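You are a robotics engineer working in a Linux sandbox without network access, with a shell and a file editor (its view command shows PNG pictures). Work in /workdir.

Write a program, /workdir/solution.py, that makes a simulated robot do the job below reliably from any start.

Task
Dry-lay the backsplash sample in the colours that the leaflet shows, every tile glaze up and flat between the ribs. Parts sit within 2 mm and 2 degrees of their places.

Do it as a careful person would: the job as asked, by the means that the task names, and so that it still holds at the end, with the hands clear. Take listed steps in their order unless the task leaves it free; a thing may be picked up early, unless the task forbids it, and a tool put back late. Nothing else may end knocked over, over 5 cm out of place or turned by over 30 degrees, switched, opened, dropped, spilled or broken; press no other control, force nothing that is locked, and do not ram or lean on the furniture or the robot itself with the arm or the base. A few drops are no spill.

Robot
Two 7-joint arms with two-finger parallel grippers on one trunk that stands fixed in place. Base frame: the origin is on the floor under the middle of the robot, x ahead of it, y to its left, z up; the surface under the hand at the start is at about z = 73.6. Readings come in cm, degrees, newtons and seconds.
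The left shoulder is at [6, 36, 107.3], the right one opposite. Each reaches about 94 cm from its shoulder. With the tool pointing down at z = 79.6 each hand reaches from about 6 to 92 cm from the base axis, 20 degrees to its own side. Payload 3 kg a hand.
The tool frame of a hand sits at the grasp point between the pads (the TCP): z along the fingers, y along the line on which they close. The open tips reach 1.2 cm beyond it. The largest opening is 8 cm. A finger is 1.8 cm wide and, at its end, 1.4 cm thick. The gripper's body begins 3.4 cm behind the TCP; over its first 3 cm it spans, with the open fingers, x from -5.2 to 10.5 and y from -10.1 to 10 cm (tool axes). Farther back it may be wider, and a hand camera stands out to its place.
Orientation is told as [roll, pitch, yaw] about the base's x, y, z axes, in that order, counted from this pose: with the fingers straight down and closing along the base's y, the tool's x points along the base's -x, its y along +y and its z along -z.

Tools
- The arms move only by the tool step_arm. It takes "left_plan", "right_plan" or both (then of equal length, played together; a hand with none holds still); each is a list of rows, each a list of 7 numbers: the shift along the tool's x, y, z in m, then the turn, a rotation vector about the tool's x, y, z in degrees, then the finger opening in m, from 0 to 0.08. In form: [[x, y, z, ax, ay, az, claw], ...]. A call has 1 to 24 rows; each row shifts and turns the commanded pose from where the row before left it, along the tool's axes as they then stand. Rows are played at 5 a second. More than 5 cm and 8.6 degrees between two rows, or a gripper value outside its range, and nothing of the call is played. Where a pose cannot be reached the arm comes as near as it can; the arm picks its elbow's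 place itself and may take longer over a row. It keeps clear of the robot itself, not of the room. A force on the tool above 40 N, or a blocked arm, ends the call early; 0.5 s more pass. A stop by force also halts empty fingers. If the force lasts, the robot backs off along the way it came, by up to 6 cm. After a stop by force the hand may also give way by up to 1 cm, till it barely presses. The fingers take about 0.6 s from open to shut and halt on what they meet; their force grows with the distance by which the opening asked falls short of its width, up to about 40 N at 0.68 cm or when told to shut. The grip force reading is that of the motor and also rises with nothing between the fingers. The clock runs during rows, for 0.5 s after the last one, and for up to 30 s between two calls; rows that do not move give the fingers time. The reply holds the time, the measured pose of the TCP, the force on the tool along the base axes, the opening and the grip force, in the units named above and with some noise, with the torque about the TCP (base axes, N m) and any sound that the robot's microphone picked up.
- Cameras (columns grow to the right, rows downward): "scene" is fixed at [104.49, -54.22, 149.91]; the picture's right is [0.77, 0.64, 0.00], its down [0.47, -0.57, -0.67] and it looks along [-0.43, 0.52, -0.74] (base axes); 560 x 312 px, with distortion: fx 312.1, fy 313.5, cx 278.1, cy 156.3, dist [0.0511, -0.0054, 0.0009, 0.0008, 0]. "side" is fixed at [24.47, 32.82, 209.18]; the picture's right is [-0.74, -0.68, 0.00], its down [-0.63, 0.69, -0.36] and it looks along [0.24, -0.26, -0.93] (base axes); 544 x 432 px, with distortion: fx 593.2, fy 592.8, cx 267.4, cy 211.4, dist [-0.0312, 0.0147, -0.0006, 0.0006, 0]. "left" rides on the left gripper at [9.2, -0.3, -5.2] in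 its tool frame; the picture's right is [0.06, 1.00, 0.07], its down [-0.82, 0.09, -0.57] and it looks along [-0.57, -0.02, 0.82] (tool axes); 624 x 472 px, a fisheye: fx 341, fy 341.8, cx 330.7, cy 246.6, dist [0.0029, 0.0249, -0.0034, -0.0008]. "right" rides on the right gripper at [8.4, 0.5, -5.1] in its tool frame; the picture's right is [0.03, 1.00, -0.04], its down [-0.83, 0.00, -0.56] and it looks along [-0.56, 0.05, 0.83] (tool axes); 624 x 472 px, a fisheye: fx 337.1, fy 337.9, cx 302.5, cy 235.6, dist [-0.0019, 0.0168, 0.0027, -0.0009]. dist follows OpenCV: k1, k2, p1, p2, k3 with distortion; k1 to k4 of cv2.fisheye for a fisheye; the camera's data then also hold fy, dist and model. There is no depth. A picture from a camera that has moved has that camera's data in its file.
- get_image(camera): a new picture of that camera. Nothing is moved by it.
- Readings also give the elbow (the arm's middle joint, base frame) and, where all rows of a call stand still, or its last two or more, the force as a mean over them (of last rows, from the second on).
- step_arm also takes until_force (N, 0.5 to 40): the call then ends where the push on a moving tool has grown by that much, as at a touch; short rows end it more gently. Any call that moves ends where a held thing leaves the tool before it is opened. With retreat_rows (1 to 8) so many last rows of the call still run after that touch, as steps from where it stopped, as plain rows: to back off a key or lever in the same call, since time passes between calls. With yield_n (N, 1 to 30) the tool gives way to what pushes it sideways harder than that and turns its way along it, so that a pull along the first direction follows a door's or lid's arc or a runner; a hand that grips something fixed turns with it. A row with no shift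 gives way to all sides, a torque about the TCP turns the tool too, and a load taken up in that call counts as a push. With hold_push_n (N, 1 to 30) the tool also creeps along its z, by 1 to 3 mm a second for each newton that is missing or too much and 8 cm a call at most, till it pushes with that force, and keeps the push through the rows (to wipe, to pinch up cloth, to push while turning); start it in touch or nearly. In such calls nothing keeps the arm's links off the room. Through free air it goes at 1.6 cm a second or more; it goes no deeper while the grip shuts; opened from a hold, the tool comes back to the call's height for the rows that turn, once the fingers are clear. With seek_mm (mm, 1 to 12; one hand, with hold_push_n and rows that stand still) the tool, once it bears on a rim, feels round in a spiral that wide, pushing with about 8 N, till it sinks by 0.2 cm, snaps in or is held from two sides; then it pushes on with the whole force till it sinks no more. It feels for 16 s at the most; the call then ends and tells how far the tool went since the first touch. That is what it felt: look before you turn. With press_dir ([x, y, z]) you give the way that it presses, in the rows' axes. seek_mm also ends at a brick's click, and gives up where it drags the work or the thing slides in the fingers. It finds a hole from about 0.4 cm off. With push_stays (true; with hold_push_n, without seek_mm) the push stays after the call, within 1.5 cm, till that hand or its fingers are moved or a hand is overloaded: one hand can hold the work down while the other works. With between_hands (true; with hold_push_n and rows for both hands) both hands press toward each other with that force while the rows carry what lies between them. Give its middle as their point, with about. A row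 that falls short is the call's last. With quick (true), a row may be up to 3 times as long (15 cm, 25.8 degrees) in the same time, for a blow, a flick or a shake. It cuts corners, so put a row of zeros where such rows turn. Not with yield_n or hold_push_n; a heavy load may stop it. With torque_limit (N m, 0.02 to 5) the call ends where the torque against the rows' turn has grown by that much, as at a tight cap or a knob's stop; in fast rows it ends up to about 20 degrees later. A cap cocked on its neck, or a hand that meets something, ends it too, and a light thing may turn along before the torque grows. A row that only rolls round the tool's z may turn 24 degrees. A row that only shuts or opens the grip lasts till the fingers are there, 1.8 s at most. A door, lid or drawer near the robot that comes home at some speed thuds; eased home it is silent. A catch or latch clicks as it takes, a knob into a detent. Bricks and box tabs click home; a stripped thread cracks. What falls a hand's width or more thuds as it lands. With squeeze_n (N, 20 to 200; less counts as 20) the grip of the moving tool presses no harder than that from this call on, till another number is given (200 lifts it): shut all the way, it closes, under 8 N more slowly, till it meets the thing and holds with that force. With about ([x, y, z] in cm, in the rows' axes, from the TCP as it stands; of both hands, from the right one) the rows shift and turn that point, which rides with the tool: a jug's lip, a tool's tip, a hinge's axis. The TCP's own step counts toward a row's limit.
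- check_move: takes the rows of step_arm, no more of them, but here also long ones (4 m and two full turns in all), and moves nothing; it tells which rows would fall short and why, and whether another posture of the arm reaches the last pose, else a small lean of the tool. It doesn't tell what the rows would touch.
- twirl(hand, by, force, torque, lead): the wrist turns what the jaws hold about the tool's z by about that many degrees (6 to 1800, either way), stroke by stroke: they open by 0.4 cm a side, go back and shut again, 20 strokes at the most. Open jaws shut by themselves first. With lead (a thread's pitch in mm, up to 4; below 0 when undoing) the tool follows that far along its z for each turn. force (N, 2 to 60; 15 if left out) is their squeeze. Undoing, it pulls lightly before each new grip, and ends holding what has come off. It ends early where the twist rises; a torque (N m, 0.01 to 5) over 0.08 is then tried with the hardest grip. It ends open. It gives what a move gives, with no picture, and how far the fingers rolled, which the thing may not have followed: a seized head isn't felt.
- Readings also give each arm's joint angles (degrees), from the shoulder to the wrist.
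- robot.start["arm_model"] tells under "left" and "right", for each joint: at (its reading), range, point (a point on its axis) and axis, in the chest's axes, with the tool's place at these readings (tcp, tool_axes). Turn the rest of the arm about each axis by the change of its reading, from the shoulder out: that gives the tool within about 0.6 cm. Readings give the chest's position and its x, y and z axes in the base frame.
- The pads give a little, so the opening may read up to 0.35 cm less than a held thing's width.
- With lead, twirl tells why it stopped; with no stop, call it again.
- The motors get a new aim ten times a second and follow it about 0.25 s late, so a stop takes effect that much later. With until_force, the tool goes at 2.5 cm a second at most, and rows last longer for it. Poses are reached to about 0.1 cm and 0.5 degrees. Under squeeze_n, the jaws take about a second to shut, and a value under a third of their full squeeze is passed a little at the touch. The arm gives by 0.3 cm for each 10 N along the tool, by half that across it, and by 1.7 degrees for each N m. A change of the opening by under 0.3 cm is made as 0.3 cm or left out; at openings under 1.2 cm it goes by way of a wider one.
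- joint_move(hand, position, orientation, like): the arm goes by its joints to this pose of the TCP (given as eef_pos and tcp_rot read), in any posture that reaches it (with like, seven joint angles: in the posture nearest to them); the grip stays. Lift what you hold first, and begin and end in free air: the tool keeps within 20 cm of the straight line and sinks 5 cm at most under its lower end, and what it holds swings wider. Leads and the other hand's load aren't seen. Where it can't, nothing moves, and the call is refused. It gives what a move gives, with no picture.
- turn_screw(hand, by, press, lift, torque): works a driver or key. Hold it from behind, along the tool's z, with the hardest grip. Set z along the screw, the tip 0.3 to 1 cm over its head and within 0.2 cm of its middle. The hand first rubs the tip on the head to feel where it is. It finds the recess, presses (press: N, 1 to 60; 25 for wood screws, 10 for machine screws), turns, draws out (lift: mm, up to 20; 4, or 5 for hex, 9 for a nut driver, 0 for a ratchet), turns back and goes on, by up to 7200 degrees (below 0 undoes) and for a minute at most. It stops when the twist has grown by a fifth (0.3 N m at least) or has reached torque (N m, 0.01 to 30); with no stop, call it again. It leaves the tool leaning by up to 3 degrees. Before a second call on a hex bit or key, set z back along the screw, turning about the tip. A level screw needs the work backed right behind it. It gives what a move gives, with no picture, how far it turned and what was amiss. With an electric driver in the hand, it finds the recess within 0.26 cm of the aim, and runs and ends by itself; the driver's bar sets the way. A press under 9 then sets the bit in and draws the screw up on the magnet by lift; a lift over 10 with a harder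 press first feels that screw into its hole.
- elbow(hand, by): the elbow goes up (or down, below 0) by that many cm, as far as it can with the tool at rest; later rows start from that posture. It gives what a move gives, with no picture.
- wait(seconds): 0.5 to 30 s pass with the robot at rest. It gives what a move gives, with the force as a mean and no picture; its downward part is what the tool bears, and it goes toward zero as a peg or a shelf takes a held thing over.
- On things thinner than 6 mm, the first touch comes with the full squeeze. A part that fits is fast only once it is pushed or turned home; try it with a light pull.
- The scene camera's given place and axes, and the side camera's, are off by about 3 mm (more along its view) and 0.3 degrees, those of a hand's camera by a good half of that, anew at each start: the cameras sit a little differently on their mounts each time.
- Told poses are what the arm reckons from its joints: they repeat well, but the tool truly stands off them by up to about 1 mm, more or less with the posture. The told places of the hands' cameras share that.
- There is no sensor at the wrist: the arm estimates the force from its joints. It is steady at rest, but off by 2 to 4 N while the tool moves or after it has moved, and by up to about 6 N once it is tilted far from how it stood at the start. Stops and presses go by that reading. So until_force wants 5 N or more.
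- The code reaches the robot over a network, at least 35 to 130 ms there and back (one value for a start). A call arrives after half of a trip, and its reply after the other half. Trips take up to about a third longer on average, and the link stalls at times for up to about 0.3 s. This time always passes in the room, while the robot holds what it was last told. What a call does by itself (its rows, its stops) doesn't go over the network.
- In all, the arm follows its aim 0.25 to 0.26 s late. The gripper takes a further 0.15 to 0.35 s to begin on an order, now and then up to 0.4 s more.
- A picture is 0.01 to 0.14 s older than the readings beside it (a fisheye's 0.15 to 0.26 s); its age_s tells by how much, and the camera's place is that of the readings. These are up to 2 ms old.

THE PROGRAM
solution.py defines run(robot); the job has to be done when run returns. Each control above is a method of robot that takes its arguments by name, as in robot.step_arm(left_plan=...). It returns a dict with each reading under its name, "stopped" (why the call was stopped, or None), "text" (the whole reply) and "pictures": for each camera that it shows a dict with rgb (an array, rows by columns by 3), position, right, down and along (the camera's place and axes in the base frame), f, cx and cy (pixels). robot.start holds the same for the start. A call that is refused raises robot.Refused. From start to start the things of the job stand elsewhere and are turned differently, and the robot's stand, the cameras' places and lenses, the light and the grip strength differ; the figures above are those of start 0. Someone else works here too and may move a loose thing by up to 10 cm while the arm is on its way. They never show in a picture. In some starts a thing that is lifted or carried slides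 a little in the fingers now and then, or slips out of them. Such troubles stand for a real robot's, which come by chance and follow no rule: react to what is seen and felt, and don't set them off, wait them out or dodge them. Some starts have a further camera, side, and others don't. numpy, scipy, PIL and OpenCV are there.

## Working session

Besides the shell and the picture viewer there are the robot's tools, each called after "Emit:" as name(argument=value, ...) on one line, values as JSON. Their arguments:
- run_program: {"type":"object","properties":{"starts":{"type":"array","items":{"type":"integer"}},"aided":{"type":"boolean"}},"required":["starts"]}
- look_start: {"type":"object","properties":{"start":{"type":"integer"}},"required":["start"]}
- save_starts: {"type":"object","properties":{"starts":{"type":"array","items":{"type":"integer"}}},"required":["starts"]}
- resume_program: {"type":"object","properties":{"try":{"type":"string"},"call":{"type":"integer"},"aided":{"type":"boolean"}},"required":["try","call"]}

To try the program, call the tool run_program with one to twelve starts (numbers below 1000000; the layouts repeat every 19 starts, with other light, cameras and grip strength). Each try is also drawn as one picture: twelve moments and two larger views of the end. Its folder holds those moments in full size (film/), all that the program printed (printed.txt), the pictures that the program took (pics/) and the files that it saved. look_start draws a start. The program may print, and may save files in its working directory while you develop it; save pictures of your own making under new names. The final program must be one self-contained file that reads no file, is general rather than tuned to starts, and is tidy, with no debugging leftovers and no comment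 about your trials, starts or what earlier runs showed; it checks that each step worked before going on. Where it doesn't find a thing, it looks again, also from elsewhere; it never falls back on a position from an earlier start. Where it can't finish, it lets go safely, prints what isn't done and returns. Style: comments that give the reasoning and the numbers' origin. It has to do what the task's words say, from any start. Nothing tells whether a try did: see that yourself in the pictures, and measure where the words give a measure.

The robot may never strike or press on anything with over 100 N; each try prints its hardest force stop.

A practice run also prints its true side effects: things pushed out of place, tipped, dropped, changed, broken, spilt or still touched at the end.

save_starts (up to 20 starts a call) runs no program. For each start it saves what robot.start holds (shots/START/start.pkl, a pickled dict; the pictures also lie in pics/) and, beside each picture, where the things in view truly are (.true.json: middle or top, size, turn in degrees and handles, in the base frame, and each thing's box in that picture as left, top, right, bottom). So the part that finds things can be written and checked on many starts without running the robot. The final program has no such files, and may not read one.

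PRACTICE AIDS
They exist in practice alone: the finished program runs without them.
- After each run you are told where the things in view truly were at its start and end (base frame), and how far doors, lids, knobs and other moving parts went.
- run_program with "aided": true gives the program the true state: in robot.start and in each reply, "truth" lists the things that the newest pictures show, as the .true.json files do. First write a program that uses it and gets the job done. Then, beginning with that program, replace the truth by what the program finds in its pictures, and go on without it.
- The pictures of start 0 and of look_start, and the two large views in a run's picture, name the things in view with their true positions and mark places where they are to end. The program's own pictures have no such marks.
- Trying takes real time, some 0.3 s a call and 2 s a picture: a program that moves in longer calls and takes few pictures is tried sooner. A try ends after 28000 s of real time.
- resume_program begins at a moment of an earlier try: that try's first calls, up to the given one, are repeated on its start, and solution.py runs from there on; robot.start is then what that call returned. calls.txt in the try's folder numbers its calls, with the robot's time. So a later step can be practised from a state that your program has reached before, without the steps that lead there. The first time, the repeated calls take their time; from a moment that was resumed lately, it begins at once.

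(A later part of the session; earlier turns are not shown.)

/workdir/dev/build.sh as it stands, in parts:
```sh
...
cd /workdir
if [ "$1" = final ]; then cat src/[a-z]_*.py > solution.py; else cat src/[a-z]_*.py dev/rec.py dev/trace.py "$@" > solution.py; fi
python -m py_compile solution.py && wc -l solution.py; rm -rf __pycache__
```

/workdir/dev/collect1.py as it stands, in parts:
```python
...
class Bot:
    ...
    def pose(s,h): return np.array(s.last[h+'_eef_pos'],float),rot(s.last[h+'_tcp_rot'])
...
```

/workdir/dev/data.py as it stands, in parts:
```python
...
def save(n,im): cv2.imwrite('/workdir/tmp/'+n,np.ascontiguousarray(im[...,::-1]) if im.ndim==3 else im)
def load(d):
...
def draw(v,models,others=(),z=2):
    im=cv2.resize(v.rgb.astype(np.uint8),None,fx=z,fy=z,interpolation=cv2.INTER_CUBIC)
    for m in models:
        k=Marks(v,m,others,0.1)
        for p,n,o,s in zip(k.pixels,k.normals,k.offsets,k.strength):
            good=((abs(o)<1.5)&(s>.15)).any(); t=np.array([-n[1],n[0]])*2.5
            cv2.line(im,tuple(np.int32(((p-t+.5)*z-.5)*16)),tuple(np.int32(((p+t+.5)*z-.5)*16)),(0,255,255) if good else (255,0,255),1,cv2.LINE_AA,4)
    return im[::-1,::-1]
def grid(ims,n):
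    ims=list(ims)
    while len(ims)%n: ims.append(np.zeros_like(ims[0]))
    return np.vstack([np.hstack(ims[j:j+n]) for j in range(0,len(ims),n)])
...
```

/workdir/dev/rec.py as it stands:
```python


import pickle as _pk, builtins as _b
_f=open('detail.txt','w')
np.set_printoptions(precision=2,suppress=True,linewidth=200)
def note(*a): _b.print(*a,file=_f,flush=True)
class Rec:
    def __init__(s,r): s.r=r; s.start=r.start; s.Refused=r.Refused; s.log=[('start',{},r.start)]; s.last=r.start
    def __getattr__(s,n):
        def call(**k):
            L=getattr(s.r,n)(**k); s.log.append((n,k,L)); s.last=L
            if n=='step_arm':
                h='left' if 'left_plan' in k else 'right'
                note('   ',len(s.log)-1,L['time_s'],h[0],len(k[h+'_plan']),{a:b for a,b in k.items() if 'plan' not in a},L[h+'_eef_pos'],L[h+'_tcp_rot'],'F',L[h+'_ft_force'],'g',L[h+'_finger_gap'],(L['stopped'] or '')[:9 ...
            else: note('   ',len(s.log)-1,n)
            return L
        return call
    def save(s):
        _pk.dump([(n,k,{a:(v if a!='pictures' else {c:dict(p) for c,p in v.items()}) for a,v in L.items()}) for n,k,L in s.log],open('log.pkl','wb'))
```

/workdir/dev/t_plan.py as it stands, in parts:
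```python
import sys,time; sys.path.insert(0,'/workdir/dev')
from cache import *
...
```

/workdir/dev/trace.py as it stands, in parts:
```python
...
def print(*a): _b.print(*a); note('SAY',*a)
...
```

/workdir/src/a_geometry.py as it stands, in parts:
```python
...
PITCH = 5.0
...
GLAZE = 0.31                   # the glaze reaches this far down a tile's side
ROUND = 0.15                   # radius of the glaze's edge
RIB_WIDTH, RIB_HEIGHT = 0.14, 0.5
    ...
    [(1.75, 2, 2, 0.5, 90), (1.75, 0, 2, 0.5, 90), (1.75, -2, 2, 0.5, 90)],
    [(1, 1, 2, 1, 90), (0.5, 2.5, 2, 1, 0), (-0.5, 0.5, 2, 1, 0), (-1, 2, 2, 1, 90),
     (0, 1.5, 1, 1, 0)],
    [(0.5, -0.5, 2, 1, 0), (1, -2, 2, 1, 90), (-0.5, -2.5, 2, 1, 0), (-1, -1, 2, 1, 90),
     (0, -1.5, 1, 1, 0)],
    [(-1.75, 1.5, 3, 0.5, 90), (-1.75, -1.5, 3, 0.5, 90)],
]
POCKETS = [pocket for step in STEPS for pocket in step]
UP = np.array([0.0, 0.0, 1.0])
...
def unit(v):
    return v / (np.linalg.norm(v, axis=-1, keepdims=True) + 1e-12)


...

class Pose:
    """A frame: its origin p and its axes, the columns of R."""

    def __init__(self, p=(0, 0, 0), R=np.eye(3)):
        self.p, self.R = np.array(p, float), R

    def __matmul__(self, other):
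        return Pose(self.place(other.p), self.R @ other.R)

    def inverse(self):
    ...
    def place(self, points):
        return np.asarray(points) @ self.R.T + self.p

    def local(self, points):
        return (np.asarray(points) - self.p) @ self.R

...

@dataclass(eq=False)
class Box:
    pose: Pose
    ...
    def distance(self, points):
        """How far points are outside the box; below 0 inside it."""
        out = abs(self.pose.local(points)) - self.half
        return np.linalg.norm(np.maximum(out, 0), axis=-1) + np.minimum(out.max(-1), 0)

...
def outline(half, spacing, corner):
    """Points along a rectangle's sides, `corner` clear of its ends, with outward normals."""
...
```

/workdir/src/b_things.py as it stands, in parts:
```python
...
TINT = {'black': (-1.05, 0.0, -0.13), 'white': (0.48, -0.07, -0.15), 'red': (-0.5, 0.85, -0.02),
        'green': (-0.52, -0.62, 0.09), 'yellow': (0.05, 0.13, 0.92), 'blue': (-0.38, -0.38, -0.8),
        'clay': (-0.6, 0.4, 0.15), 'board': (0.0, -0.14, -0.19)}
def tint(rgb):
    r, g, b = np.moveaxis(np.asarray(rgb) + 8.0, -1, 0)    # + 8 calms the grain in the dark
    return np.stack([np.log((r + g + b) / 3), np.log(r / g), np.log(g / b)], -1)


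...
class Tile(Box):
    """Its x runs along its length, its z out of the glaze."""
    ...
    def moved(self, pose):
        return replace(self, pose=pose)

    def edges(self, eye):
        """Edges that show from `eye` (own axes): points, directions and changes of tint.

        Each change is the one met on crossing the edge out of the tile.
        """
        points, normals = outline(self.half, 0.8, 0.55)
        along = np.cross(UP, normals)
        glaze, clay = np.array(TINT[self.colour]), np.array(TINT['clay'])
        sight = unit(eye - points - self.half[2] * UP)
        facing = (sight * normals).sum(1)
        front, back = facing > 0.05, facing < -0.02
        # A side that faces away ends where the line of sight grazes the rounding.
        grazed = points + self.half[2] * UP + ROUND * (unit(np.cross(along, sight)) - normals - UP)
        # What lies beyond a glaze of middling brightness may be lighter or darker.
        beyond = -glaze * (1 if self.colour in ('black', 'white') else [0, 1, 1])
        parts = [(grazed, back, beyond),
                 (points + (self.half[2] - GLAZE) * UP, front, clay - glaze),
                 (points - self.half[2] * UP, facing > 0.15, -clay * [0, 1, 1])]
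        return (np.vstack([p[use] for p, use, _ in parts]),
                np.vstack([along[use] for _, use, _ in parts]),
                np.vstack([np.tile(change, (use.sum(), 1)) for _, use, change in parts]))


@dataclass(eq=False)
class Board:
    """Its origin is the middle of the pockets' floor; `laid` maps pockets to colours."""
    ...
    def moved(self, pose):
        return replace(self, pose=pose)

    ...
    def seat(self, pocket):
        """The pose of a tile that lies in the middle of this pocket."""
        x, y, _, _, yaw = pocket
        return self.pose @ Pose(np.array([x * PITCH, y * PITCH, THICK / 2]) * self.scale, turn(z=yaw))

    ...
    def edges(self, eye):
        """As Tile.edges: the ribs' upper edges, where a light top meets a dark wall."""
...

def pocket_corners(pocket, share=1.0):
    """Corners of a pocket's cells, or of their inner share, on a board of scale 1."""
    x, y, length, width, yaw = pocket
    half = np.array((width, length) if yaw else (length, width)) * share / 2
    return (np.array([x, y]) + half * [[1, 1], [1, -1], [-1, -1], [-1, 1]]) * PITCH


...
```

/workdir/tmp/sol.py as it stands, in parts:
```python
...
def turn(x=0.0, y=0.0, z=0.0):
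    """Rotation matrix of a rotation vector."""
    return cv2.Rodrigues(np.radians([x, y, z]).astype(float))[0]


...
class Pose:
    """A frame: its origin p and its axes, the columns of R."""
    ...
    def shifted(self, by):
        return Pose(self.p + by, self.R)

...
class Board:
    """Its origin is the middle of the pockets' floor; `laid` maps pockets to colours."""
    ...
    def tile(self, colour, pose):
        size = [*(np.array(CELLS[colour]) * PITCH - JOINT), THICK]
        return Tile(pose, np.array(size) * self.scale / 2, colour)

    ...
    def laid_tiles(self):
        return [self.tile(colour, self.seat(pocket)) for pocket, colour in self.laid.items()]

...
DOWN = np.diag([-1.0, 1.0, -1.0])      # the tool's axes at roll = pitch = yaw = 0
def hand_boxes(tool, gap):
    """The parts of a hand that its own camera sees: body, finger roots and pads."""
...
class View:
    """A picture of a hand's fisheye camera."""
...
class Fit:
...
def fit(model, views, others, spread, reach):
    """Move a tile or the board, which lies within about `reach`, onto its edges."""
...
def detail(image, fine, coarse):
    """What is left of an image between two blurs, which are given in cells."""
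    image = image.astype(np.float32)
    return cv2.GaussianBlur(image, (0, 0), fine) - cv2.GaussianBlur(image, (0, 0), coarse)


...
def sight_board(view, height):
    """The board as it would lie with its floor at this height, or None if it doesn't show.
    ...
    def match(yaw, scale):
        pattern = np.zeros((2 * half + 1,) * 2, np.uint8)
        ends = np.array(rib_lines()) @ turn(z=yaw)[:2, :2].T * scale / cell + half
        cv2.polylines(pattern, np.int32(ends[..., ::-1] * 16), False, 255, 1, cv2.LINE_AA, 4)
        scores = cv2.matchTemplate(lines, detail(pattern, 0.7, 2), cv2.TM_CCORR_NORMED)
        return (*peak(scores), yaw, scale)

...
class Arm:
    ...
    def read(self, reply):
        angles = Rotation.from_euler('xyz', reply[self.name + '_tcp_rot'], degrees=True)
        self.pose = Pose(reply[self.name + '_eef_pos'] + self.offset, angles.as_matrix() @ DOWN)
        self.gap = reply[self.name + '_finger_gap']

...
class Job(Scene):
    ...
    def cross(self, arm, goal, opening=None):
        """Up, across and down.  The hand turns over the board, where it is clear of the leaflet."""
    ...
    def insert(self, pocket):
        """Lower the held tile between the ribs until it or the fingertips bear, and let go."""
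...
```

```bash
cd /workdir && cat > dev/run8.py <<'EOF'
"""Views of a dev run, rebuilt from its detail.txt and pics."""
import sys; sys.path.insert(0,'/workdir/dev')
from data import *
import re, json
from PIL import Image
def nums(s): return np.array([float(x) for x in re.findall(r'-?\d+\.?\d*(?:e-?\d+)?',s)])
def views_of(d,upto=10**9):
    pics=sorted([p for p in glob.glob(f'/workdir/runs/{d}/pics/*.png') if not os.path.basename(p).startswith('000_')],key=lambda p:int(os.path.basename(p).split('_')[0]))
    lines=open(f'/workdir/runs/{d}/detail.txt').read().split('\n')[:upto]
    M={'left':np.zeros(6),'right':np.zeros(6)}; tool={}; gap={}; out=[]; B={}; laid={}; pocket=None; colour=None
    for i,l in enumerate(lines):
        m=re.match(r'\s+(\d+) [\d.]+ ([lr]) \d+ \{.*?\} (\[.*?\]) (\[.*?\]) F \[.*?\] g ([\d.]+)',l)
        if m:
            h={'l':'left','r':'right'}[m[2]]; tool[h]=Pose(nums(m[3]),Rotation.from_euler('xyz',nums(m[4]),degrees=True).as_matrix()@DOWN); gap[h]=float(m[5]); continue
        m=re.match(r' board (left|right) (.*)',l)
        if m:
            x=nums(m[2]); B[m[1]]=Board(Pose(x[:3],turn(z=x[3])),x[4],{}); M[m[1]][:]=x[5:]; continue
        m=re.match(r'FILL Tile \d+ \((\w+)\) (\(.*\))',l)
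        if m: colour,pocket=m[1],eval(m[2]); continue
        m=re.match(r'  touch settle \w+ (-?[\d.]+)',l)
        if m and float(m[1])<.15: laid[pocket]=colour; continue
        m=re.match(r'\s+(\d+) get_image',l)
        if m:
            p=pics[len(out)]; h=p.split('_')[-1][:-4]; pic=json.load(open(p[:-4]+'.json')); pic['rgb']=np.array(Image.open(p).convert('RGB'))
            off=B['left'].pose.p-B['right'].pose.p if h=='right' and len(B)==2 else np.zeros(3)
            T=tool[h].shifted(off)
            v=View(pic,M[h],hand_boxes(T,gap[h])); v.told=v.told.shifted(off); v.h=h; v.tool=T; v.gap=gap[h]; v.call=int(m[1]); v.laid=dict(laid); v.pocket=pocket; v.colour=colour; v.file=p
            nxt=lines[i+1] if i+1<len(lines) else ''; nx2=lines[i+2] if i+2<len(lines) else ''
            v.tag='aim' if 'fit aim_at' in nxt else 'pick' if 'fit pick' in nxt else 'confirm' if 'locate' in nxt else 'settle' if 'tile_in' in nx2 and 'follow' in nxt else 'other'
            out.append(v)
    return out,B['left']
EOF
cat > tmp/v3.py <<'EOF'
import sys; sys.path.insert(0,'/workdir/dev')
from run8 import *
V,b=views_of('008_start0',813)
print([(v.call,v.tag[0]) for v in V[-36:]])
ims=[]
for v in V:
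    if v.call in (403,436,438,440,499,501):
        bb=replace(b,laid=v.laid); t=bb.tile(v.colour,v.tool@Pose([0,0,1.51],DOWN)); v.hand.append(t)
        ims.append(draw(v,[bb],bb.laid_tiles(),z=1.25))
save('a.png',grid(ims,2))
EOF
python tmp/v3.py
```

```text
[(403, 'p'), (406, 'a'), (408, 'a'), (410, 'a'), (418, 's'), (425, 'c'), (433, 'p'), (436, 'a'), (438, 'a'), (440, 'a'), (447, 'o'), (449, 'o'), (452, 'c'), (460, 'p'), (463, 'a'), (465, 'a'), (467, 'a'), (476, 's'), (485, 'c'), (489, 'c'), (495, 'p'), (499, 'a'), (501, 'a'), (512, 's'), (520, 'c'), (528, 'c'), (530, 'c'), (540, 'c'), (545, 'p'), (549, 'a'), (551, 'a'), (560, 's'), (567, 'o'), (569, 'o'), (572, 'o'), (574, 's')]
```

View /workdir/tmp/a.png

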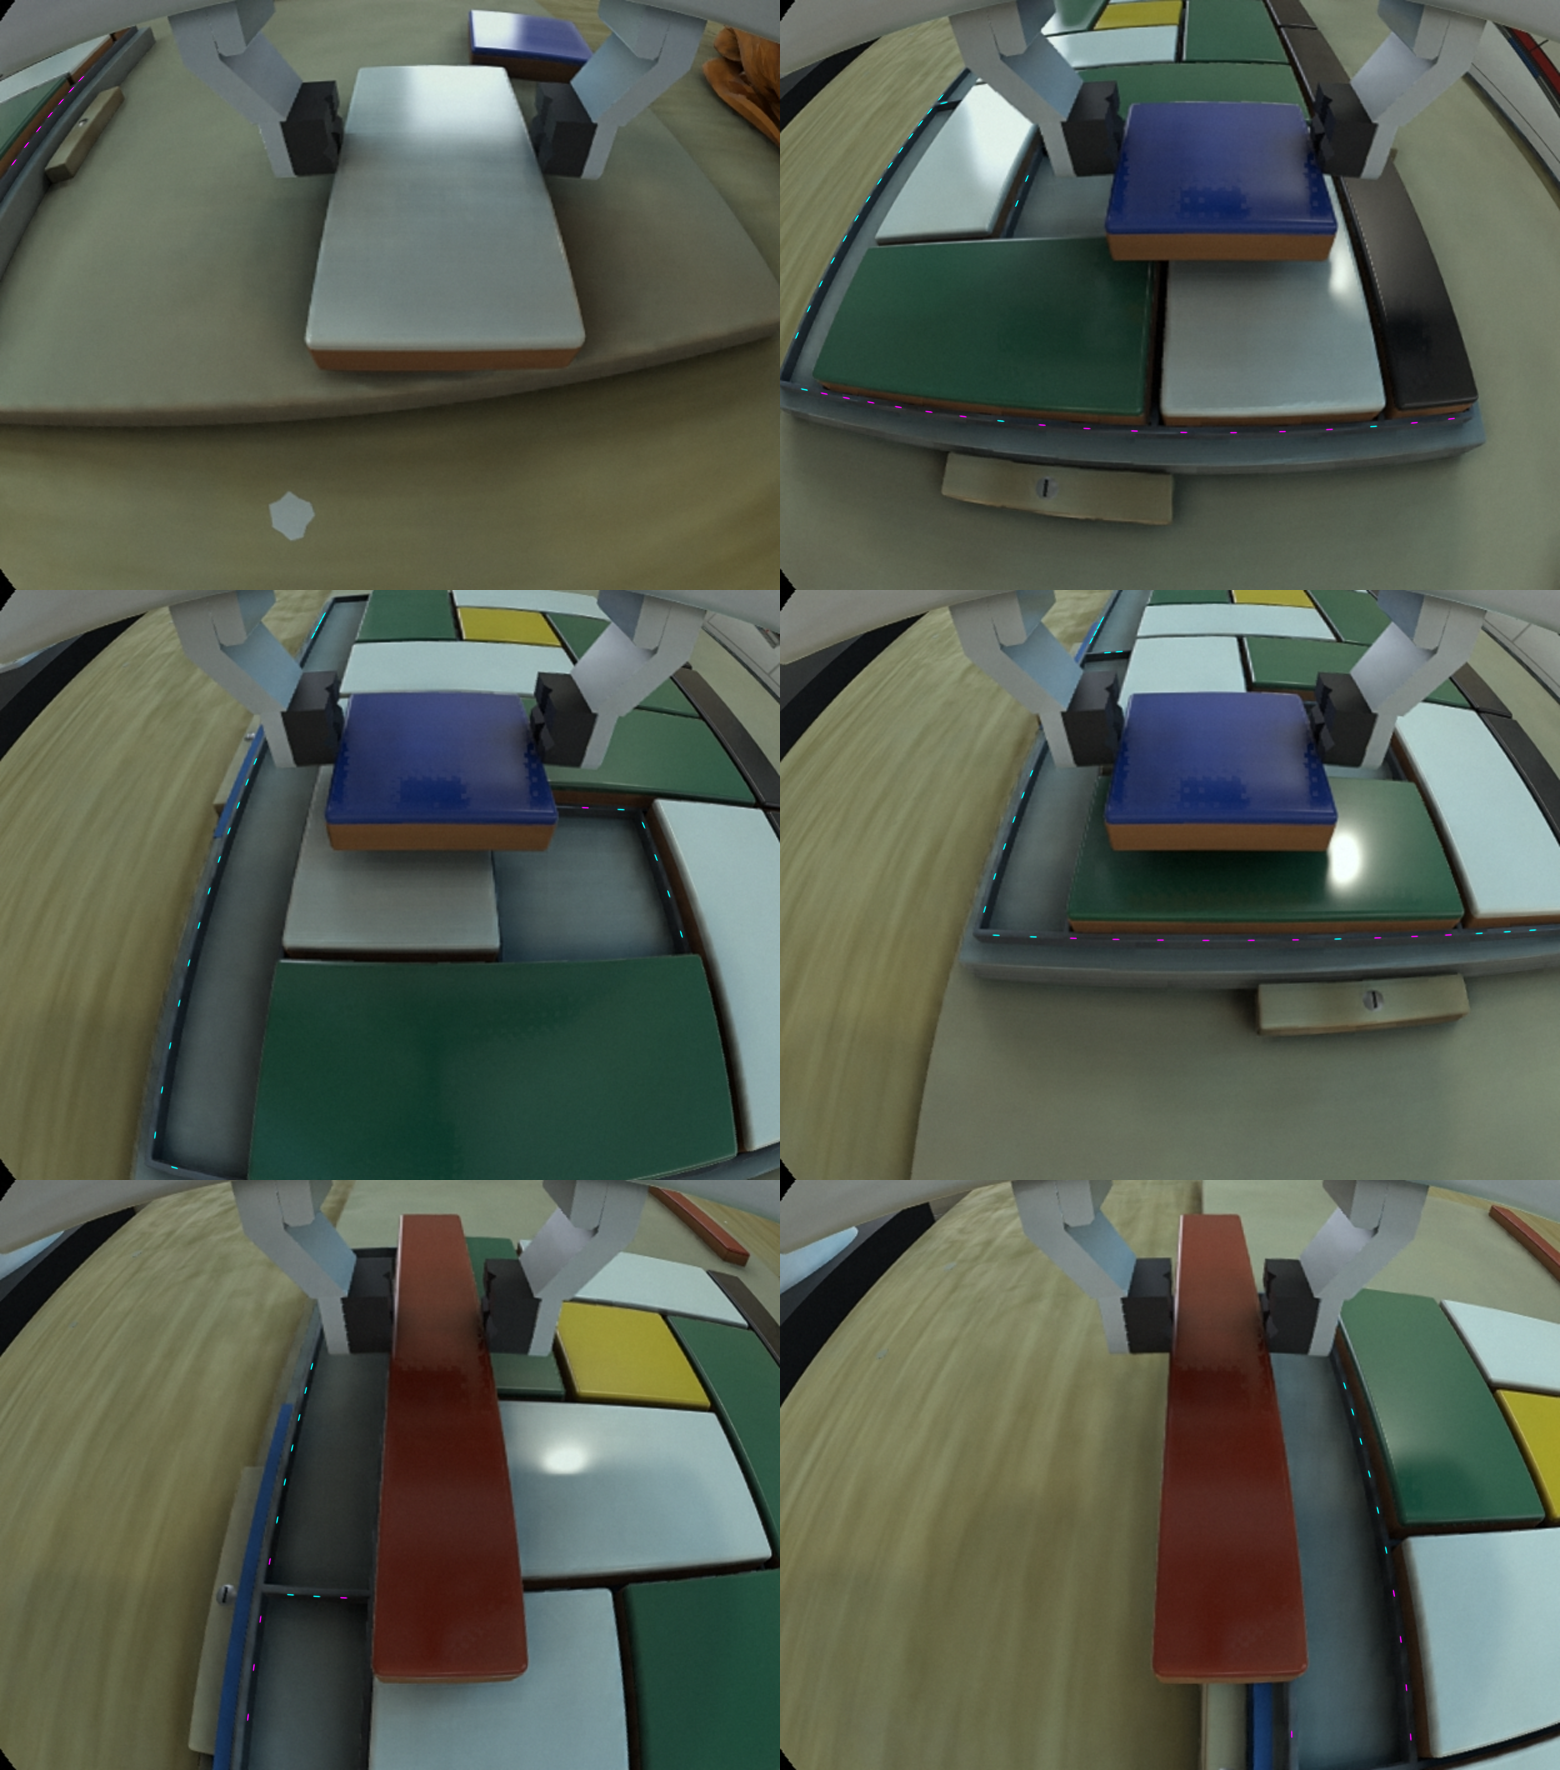

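```bash
cd /workdir && cp -r src tmp/src_008 && python - <<'EOF'
import re
p='dev/rec.py'; s=open(p).read()
s=s.replace("import pickle as _pk, builtins as _b","import pickle as _pk, builtins as _b, time as _tm\n_T0=_tm.time(); _MAXCALLS=1500")
s=s.replace("            L=getattr(s.r,n)(**k);","            if len(s.log)>_MAXCALLS or _tm.time()-_T0>2400 or _tm.process_time()>900: raise RuntimeError('watchdog')\n            L=getattr(s.r,n)(**k);")
open(p,'w').write(s)

p='src/b_things.py'; s=open(p).read()
a=s.index("    def edges(self, eye):\n        \"\"\"Edges that show"); b=s.index("@dataclass(eq=False)\nclass Board")
s=s[:a]+'''    def edges(self, eye, laid=False):
        """Edges that show from `eye` (own axes): points, directions and changes of tint.

        Each change is the one met on crossing the edge out of the tile.  Of a
        laid tile only the far edges are sharp; the near ones are in the joint's shade.
        """
        points, normals = outline(self.half, *((PITCH, 0.8) if laid else (0.8, 0.55)))
        along = np.cross(UP, normals)
        glaze, clay = np.array(TINT[self.colour]), np.array(TINT['clay'])
        sight = unit(eye - points - self.half[2] * UP)
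        facing = (sight * normals).sum(1)
        # A side that faces away ends where the line of sight grazes the rounding.
        grazed = points + self.half[2] * UP + ROUND * (unit(np.cross(along, sight)) - normals - UP)
        # What lies beyond a glaze of middling brightness may be lighter or darker.
        beyond = -glaze * (1 if self.colour in ('black', 'white') else [0, 1, 1])
        parts = [(grazed, facing < -0.02, beyond)]
        if not laid:
            parts += [(points + (self.half[2] - GLAZE) * UP, facing > 0.05, clay - glaze),
                      (points - self.half[2] * UP, facing > 0.15, -clay * [0, 1, 1])]
        return joined((p[use], along[use], np.tile(change, (use.sum(), 1))) for p, use, change in parts)


'''+s[b:]
a=s.index("    def edges(self, eye):\n        \"\"\"As Tile.edges"); b=s.index("def pocket_corners")
s=s[:a]+'''    def edges(self, eye):
        """As Tile.edges: where a rib's light top meets its dark wall, and the laid tiles' edges.

        A laid tile has play, so it gets few points and the ribs outweigh it.
        """
        walls = [outline(np.array([2, 3]) * PITCH + RIB_WIDTH / 2, 1.0, 0.7)]
        for x, y, length, width, yaw in POCKETS:
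            frame = Pose([x * PITCH, y * PITCH, 0], turn(z=yaw))
            points, normals = outline((np.array([length, width]) * PITCH - RIB_WIDTH) / 2, 1.0, 0.6)
            walls.append((frame.place(points), -normals @ frame.R.T))
        points, normals = joined(walls)
        points = (points + RIB_HEIGHT * UP) * self.scale
        use = (unit(eye - points) * normals).sum(1) > 0.03
        on_rim = np.arange(len(points)) < len(walls[0][0])
        parts = []
        for tile in self.moved(Pose()).laid_tiles():
            # A tile hides its pocket's walls and shades the outer rib beside it.
            use &= tile.distance(points + 0.5 * np.where(on_rim[:, None], -normals, normals)) > 0
            spots, along, change = tile.edges(tile.pose.local(eye), laid=True)
            parts.append((tile.pose.place(spots), along @ tile.pose.R.T, change))
        ribs = points[use], np.cross(UP, normals[use]), np.tile([-1.0, 0, 0], (use.sum(), 1))
        return joined([ribs] + parts)


'''+s[b:]
open(p,'w').write(s)
p='src/a_geometry.py'; s=open(p).read()
s=s.replace('''class Pose:
''','''def joined(parts):
    """Several tuples of arrays as one tuple of longer arrays."""
    return tuple(np.concatenate(arrays) for arrays in zip(*parts))


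class Pose:
''')
s=s.replace('''    [(1, 1, 2, 1, 90), (0.5, 2.5, 2, 1, 0), (-0.5, 0.5, 2, 1, 0), (-1, 2, 2, 1, 90),
     (0, 1.5, 1, 1, 0)],
    [(0.5, -0.5, 2, 1, 0), (1, -2, 2, 1, 90), (-0.5, -2.5, 2, 1, 0), (-1, -1, 2, 1, 90),
     (0, -1.5, 1, 1, 0)],
''','''    [(0, 1.5, 1, 1, 0), (1, 1, 2, 1, 90), (0.5, 2.5, 2, 1, 0), (-1, 2, 2, 1, 90), (-0.5, 0.5, 2, 1, 0)],
    [(0, -1.5, 1, 1, 0), (0.5, -0.5, 2, 1, 0), (1, -2, 2, 1, 90), (-0.5, -2.5, 2, 1, 0), (-1, -1, 2, 1, 90)],
''')
open(p,'w').write(s)
EOF
cat > tmp/v4.py <<'EOF'
import sys; sys.path.insert(0,'/workdir/dev')
from run8 import *
import time
for d,n in(('008_start0',813),('008_start15',1090)):
    V,b=views_of(d,n); groups=[]
    for v in V[18:]:
        if groups and groups[-1][-1].tag==v.tag and v.tag in('aim','other') : groups[-1].append(v)
        else: groups.append([v])
    for g in groups:
        v=g[0]
        if v.tag not in('aim','other') or len(v.laid)<7: continue
        bb=replace(b,laid=v.laid)
        if v.tag=='aim':
            for w in g: w.hand.append(bb.tile(v.colour,w.tool@Pose([0,0,1.51],DOWN)))
        f=fit(bb,g[:4],bb.laid_tiles(),(0.3,0.3,0.05,0.05,0.05,0.7),0.5)
        e=bb.pose.R.T@(f.model.seat(v.pocket).p-bb.seat(v.pocket).p)*10
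        out=[]
        for dx in((.35,.2),(-.3,-.35)):
            f2=fit(bb.moved(bb.pose.shifted([*dx,0])),g[:4],bb.laid_tiles(),(0.3,0.3,0.05,0.05,0.05,0.7),0.5); out.append('%.1f/%.2f/%d'%(np.linalg.norm(f2.model.seat(v.pocket).p-f.model.seat(v.pocket).p)*10,f2.support,f2.count))
        print(d[4:],v.call,v.tag,v.h[0],len(g),len(v.laid),e,'yaw %.2f sup %.2f n %d'%(f.model.pose.yaw-b.pose.yaw,f.support,f.count),*out)
EOF
python tmp/v4.py; for k in pick aim_at; do (head -813 runs/008_start0/detail.txt; head -1090 runs/008_start15/detail.txt) | grep "fit $k" | sed 's/.*sup //' | cut -d' ' -f1 | sort | head -12 | tr '\n' ' '; echo; done; (head -813 runs/008_start0/detail.txt; head -1090 runs/008_start15/detail.txt) | grep "  locate" | sed 's/.*sup //' | cut -d' ' -f1 | sort | head -12 | tr '\n' ' '
```

```text
start0 287 aim l 1 7 [ 0.43 -0.15  1.45] yaw -0.01 sup 0.82 n 48 0.0/0.82/48 0.0/0.82/48
start0 316 aim r 2 8 [ 0.22 -0.31 -0.41] yaw -0.10 sup 1.00 n 63 0.5/0.93/89 0.0/1.00/63
start0 350 aim r 2 9 [ 0.03 -0.16 -0.14] yaw -0.10 sup 0.94 n 98 0.1/0.94/99 0.0/0.94/98
start0 378 aim l 1 10 [ 0.08 -0.16  0.05] yaw -0.02 sup 1.00 n 41 0.0/1.00/41 0.0/1.00/41
start0 406 aim r 3 11 [-0.17 -0.36 -0.13] yaw -0.05 sup 0.88 n 69 0.2/0.72/81 0.0/0.89/69
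start0 436 aim r 3 12 [0.32 0.02 0.55] yaw -0.10 sup 0.87 n 112 0.0/0.87/112 0.0/0.86/108
start0 447 other r 2 12 [ 0.06 -0.2   0.27] yaw -0.07 sup 0.85 n 246 0.1/0.86/254 0.1/0.86/249
start0 463 aim l 3 12 [ 0.27 -0.57  0.36] yaw -0.12 sup 0.88 n 129 0.1/0.87/132 0.1/0.87/133
start0 499 aim r 2 13 [-0.41  0.33  0.5 ] yaw 0.02 sup 0.97 n 57 0.0/0.95/57 0.0/0.97/57
start0 549 aim l 2 14 [ 0.25 -0.92  0.13] yaw 0.08 sup 0.90 n 56 0.0/0.90/56 2.5/0.79/23
start0 567 other l 3 15 [0.41 0.07 0.56] yaw -0.07 sup 0.93 n 247 0.0/0.93/247 0.0/0.93/247
start15 339 aim l 2 7 [-0.1   0.32 -0.14] yaw -0.10 sup 0.94 n 89 0.1/0.92/93 0.0/0.94/88
start15 373 aim r 1 8 [-0.3   0.25  0.2 ] yaw -0.30 sup 0.91 n 98 0.0/0.91/98 0.0/0.91/94
start15 401 aim r 2 9 [-0.16 -0.17 -0.22] yaw -0.20 sup 0.94 n 87 0.0/0.94/87 0.0/0.94/87
start15 433 aim r 1 10 [-0.18 -0.77 -0.07] yaw -0.17 sup 1.00 n 44 0.0/1.00/44 0.0/1.00/44
start15 466 aim r 3 11 [-0.12 -0.33 -0.48] yaw -0.38 sup 0.81 n 65 0.5/0.70/124 0.1/0.72/75
start15 499 aim r 1 12 [-0.36 -0.38  0.67] yaw -0.14 sup 0.91 n 95 0.0/0.91/95 0.0/0.91/95
start15 530 aim r 3 13 [-0.19  0.09  0.41] yaw -0.34 sup 0.88 n 130 0.0/0.88/130 0.0/0.88/130
start15 576 aim l 3 14 [-0.06 -1.07  0.45] yaw -0.02 sup 0.81 n 124 0.0/0.82/125 0.0/0.82/125
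start15 587 other l 2 14 [-0.23 -0.88  0.76] yaw -0.08 sup 0.93 n 186 0.0/0.94/191 0.1/0.94/193
start15 602 aim l 3 14 [-0.13 -1.02  0.48] yaw -0.03 sup 0.81 n 124 0.0/0.81/124 0.0/0.81/124
start15 613 other l 2 14 [-0.14 -1.03  0.71] yaw -0.07 sup 0.94 n 192 0.0/0.94/192 0.0/0.94/193
start15 627 aim l 3 14 [-0.13 -0.87  0.58] yaw 0.00 sup 0.82 n 125 0.0/0.82/125 0.0/0.82/125
start15 638 other l 2 14 [-0.29 -1.02  0.6 ] yaw -0.10 sup 0.93 n 188 0.0/0.93/185 0.0/0.93/190
start15 652 aim l 3 14 [-0.03 -0.96  0.54] yaw -0.01 sup 0.84 n 125 0.0/0.84/125 0.0/0.84/125
start15 663 other l 2 14 [-0.07 -1.01  0.73] yaw -0.07 sup 0.95 n 185 0.0/0.95/194 0.0/0.94/193
start15 676 aim l 3 14 [-0.02 -1.05  0.37] yaw 0.01 sup 0.82 n 125 0.0/0.82/126 0.0/0.82/126
start15 687 other l 2 14 [-0.29 -1.05  0.78] yaw -0.03 sup 0.93 n 191 0.0/0.94/197 0.1/0.94/199
start15 700 aim l 3 14 [-0.02 -1.02  0.39] yaw -0.07 sup 0.81 n 123 0.0/0.81/123 0.0/0.81/123
start15 711 other l 2 14 [-0.17 -1.07  0.54] yaw -0.07 sup 0.93 n 178 0.0/0.92/187 0.1/0.93/191
start15 726 aim l 3 14 [ 0.06 -1.01  0.5 ] yaw -0.03 sup 0.81 n 128 0.0/0.81/129 0.0/0.81/129
start15 737 other l 2 14 [-0.35 -1.02  0.7 ] yaw -0.04 sup 0.95 n 185 0.0/0.95/184 0.0/0.95/186
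start15 750 aim l 3 14 [ 0.14 -1.09  0.44] yaw -0.05 sup 0.82 n 127 0.0/0.82/128 0.0/0.82/128
start15 761 other l 3 14 [ 0.17 -0.42  0.9 ] yaw -0.07 sup 0.84 n 352 0.0/0.84/352 0.0/0.84/352
0.79 0.83 0.83 0.83 0.83 0.86 0.89 0.94 0.94 0.97 0.98 0.98 
0.70 0.76 0.80 0.81 0.83 0.83 0.83 0.83 0.83 0.83 0.83 0.83 
0.76 0.87 0.89 0.91 0.92 0.93 0.94 0.97 0.97 0.98 0.99 1.00 
```

```bash
cd /workdir && cat > tmp/v5.py <<'EOF'
import sys; sys.path.insert(0,'/workdir/dev')
from run8 import *
import time
for d,n in(('008_start0',860),('008_start15',900)):
    V,b=views_of(d,n)
    for v in V[14:]:
        if v.tag!='other': continue
        bb=replace(b,laid=v.laid); t=time.time()
        s=sight_board(v,b.pose.p[2]+0.7*len(v.laid)/15)
        print(d[4:],v.call,len(v.laid),b.pose.local(v.tool.p),None if s is None else (s.pose.p-b.pose.p,round(s.pose.yaw-b.pose.yaw,1),round(s.scale/b.scale,3)),'%.1f'%(time.time()-t), 'moved sup',['%.2f'%fit(bb.moved(bb.pose.shifted([*dx,0])),[v],bb.laid_tiles(),(0.3,0.3,0.05,0.05,0.05,0.7),0.8).support for dx in((0,0),(1.5,0),(0,2),(3,3),(0,5.1))])
EOF
python tmp/v5.py; python - <<'EOF'
import json,glob
print({q['name'] for f in glob.glob('/workdir/shots/0/pics/*.true.json') for q in (lambda d: d if isinstance(d,list) else d.get('things',d.get('truth',[])))(json.load(open(f)))})
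EOF
```

```text
start0 45 0 [-3.04 27.06 22.95] (array([-0.36, -0.07,  0.  ]), np.float64(0.0), np.float64(1.0)) 0.3 moved sup ['0.98', '0.58', '0.48', '0.24', '0.63']
start0 47 0 [ 4.92 11.04 23.05] (array([-0.13,  0.06,  0.  ]), np.float64(0.0), np.float64(0.99)) 0.3 moved sup ['0.95', '0.50', '0.46', '0.17', '0.59']
start0 50 0 [ -3.11 -27.01  22.97] (array([-0.07, -0.32,  0.  ]), np.float64(0.0), np.float64(1.009)) 0.4 moved sup ['0.95', '0.56', '0.51', '0.26', '0.65']
start0 52 0 [  4.92 -11.01  23.02] (array([ 0.08, -0.21,  0.  ]), np.float64(0.0), np.float64(0.99)) 0.3 moved sup ['0.89', '0.48', '0.47', '0.19', '0.66']
start0 447 12 [-6.06 -6.69 15.04] None 0.3 moved sup ['0.79', '0.79', '0.33', '0.00', '0.45']
start0 449 12 [-13.08 -16.63  15.01] None 0.3 moved sup ['0.97', '0.61', '0.45', '0.00', '0.41']
start0 567 15 [-6.03 10.07 13.06] (array([0.08, 0.06, 0.7 ]), np.float64(0.0), np.float64(1.019)) 0.3 moved sup ['0.53', '0.00', '0.37', '0.00', '0.15']
start0 569 15 [ 0.93  4.1  13.01] None 0.3 moved sup ['0.97', '0.97', '0.40', '0.06', '0.45']
start0 572 15 [-6.01 -9.93 12.92] (array([ 0.37, -0.05,  0.7 ]), np.float64(0.0), np.float64(1.029)) 0.3 moved sup ['0.91', '0.41', '0.40', '0.00', '0.25']
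start0 576 15 [-1.88  5.06 14.96] (array([ 0.25, -0.18,  0.7 ]), np.float64(-0.5), np.float64(1.038)) 0.3 moved sup ['0.97', '0.96', '0.40', '0.01', '0.40']
start0 578 15 [-8.91 -4.95 14.92] (array([0.17, 0.11, 0.7 ]), np.float64(0.0), np.float64(1.029)) 0.3 moved sup ['0.89', '0.00', '0.34', '0.07', '0.29']
start0 580 15 [-10.52   6.73  22.92] (array([-5.22,  5.33,  0.7 ]), np.float64(0.0), np.float64(1.048)) 0.3 moved sup ['0.74', '0.00', '0.40', '0.05', '0.22']
start0 582 15 [-10.61  -7.26  22.98] (array([0.13, 0.15, 0.7 ]), np.float64(0.0), np.float64(1.019)) 0.3 moved sup ['0.82', '0.33', '0.39', '0.03', '0.34']
start0 585 15 [ 5.25 10.6  23.04] None 0.3 moved sup ['0.96', '0.40', '0.39', '0.13', '0.38']
start0 588 15 [  5.32 -11.41  22.92] (array([ 0.1 , -0.09,  0.7 ]), np.float64(0.5), np.float64(1.019)) 0.3 moved sup ['0.84', '0.31', '0.38', '0.07', '0.53']
start0 590 15 [-21.56  10.24  22.99] (array([ 0.1 , -0.11,  0.7 ]), np.float64(0.0), np.float64(1.009)) 0.3 moved sup ['0.49', '0.00', '0.39', '0.08', '0.30']
start0 592 15 [-21.67  -9.66  23.02] None 0.3 moved sup ['0.45', '0.73', '0.39', '0.05', '0.32']
start0 604 15 [ 7.19 -5.45 15.01] None 0.3 moved sup ['0.91', '0.28', '0.39', '0.06', '0.52']
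start0 606 15 [  0.07 -15.42  15.03] (array([-0.66,  0.12,  0.7 ]), np.float64(-1.0), np.float64(1.009)) 0.3 moved sup ['0.81', '0.27', '0.74', '0.00', '0.62']
start15 43 0 [-3.14 27.03 22.87] (array([-0.37,  0.13,  0.  ]), np.float64(0.2), np.float64(1.012)) 0.3 moved sup ['0.95', '0.55', '0.47', '0.21', '0.61']
start15 45 0 [ 4.73 10.99 22.99] (array([-0.11, -0.1 ,  0.  ]), np.float64(0.2), np.float64(1.002)) 0.3 moved sup ['0.80', '0.48', '0.37', '0.19', '0.48']
start15 48 0 [ -2.99 -27.07  22.88] (array([ 0.05, -0.11,  0.  ]), np.float64(-0.3), np.float64(1.012)) 0.3 moved sup ['0.97', '0.57', '0.48', '0.21', '0.71']
start15 50 0 [  5.02 -11.09  22.96] (array([0.05, 0.04, 0.  ]), np.float64(-0.3), np.float64(1.002)) 0.3 moved sup ['0.79', '0.44', '0.36', '0.15', '0.57']
start15 587 14 [-13.25   1.87  14.95] None 0.3 moved sup ['0.99', '0.99', '0.43', '0.22', '0.40']
start15 589 14 [-20.31  -7.97  14.98] None 0.3 moved sup ['0.92', '0.86', '0.43', '0.11', '0.44']
start15 613 14 [-13.12   1.63  14.98] None 0.3 moved sup ['0.96', '0.93', '0.43', '0.21', '0.41']
start15 615 14 [-20.27  -8.29  14.98] None 0.3 moved sup ['0.90', '0.91', '0.43', '0.11', '0.42']
start15 638 14 [-13.2    1.61  14.94] None 0.3 moved sup ['0.99', '0.98', '0.43', '0.21', '0.40']
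start15 640 14 [-20.22  -8.33  15.02] None 0.3 moved sup ['0.91', '0.89', '0.45', '0.29', '0.41']
{'white oblong tile', 'ribbed backer board', 'black border tile', 'yellow square tile', 'blue square tile', 'red border tile', 'green oblong tile'}
```

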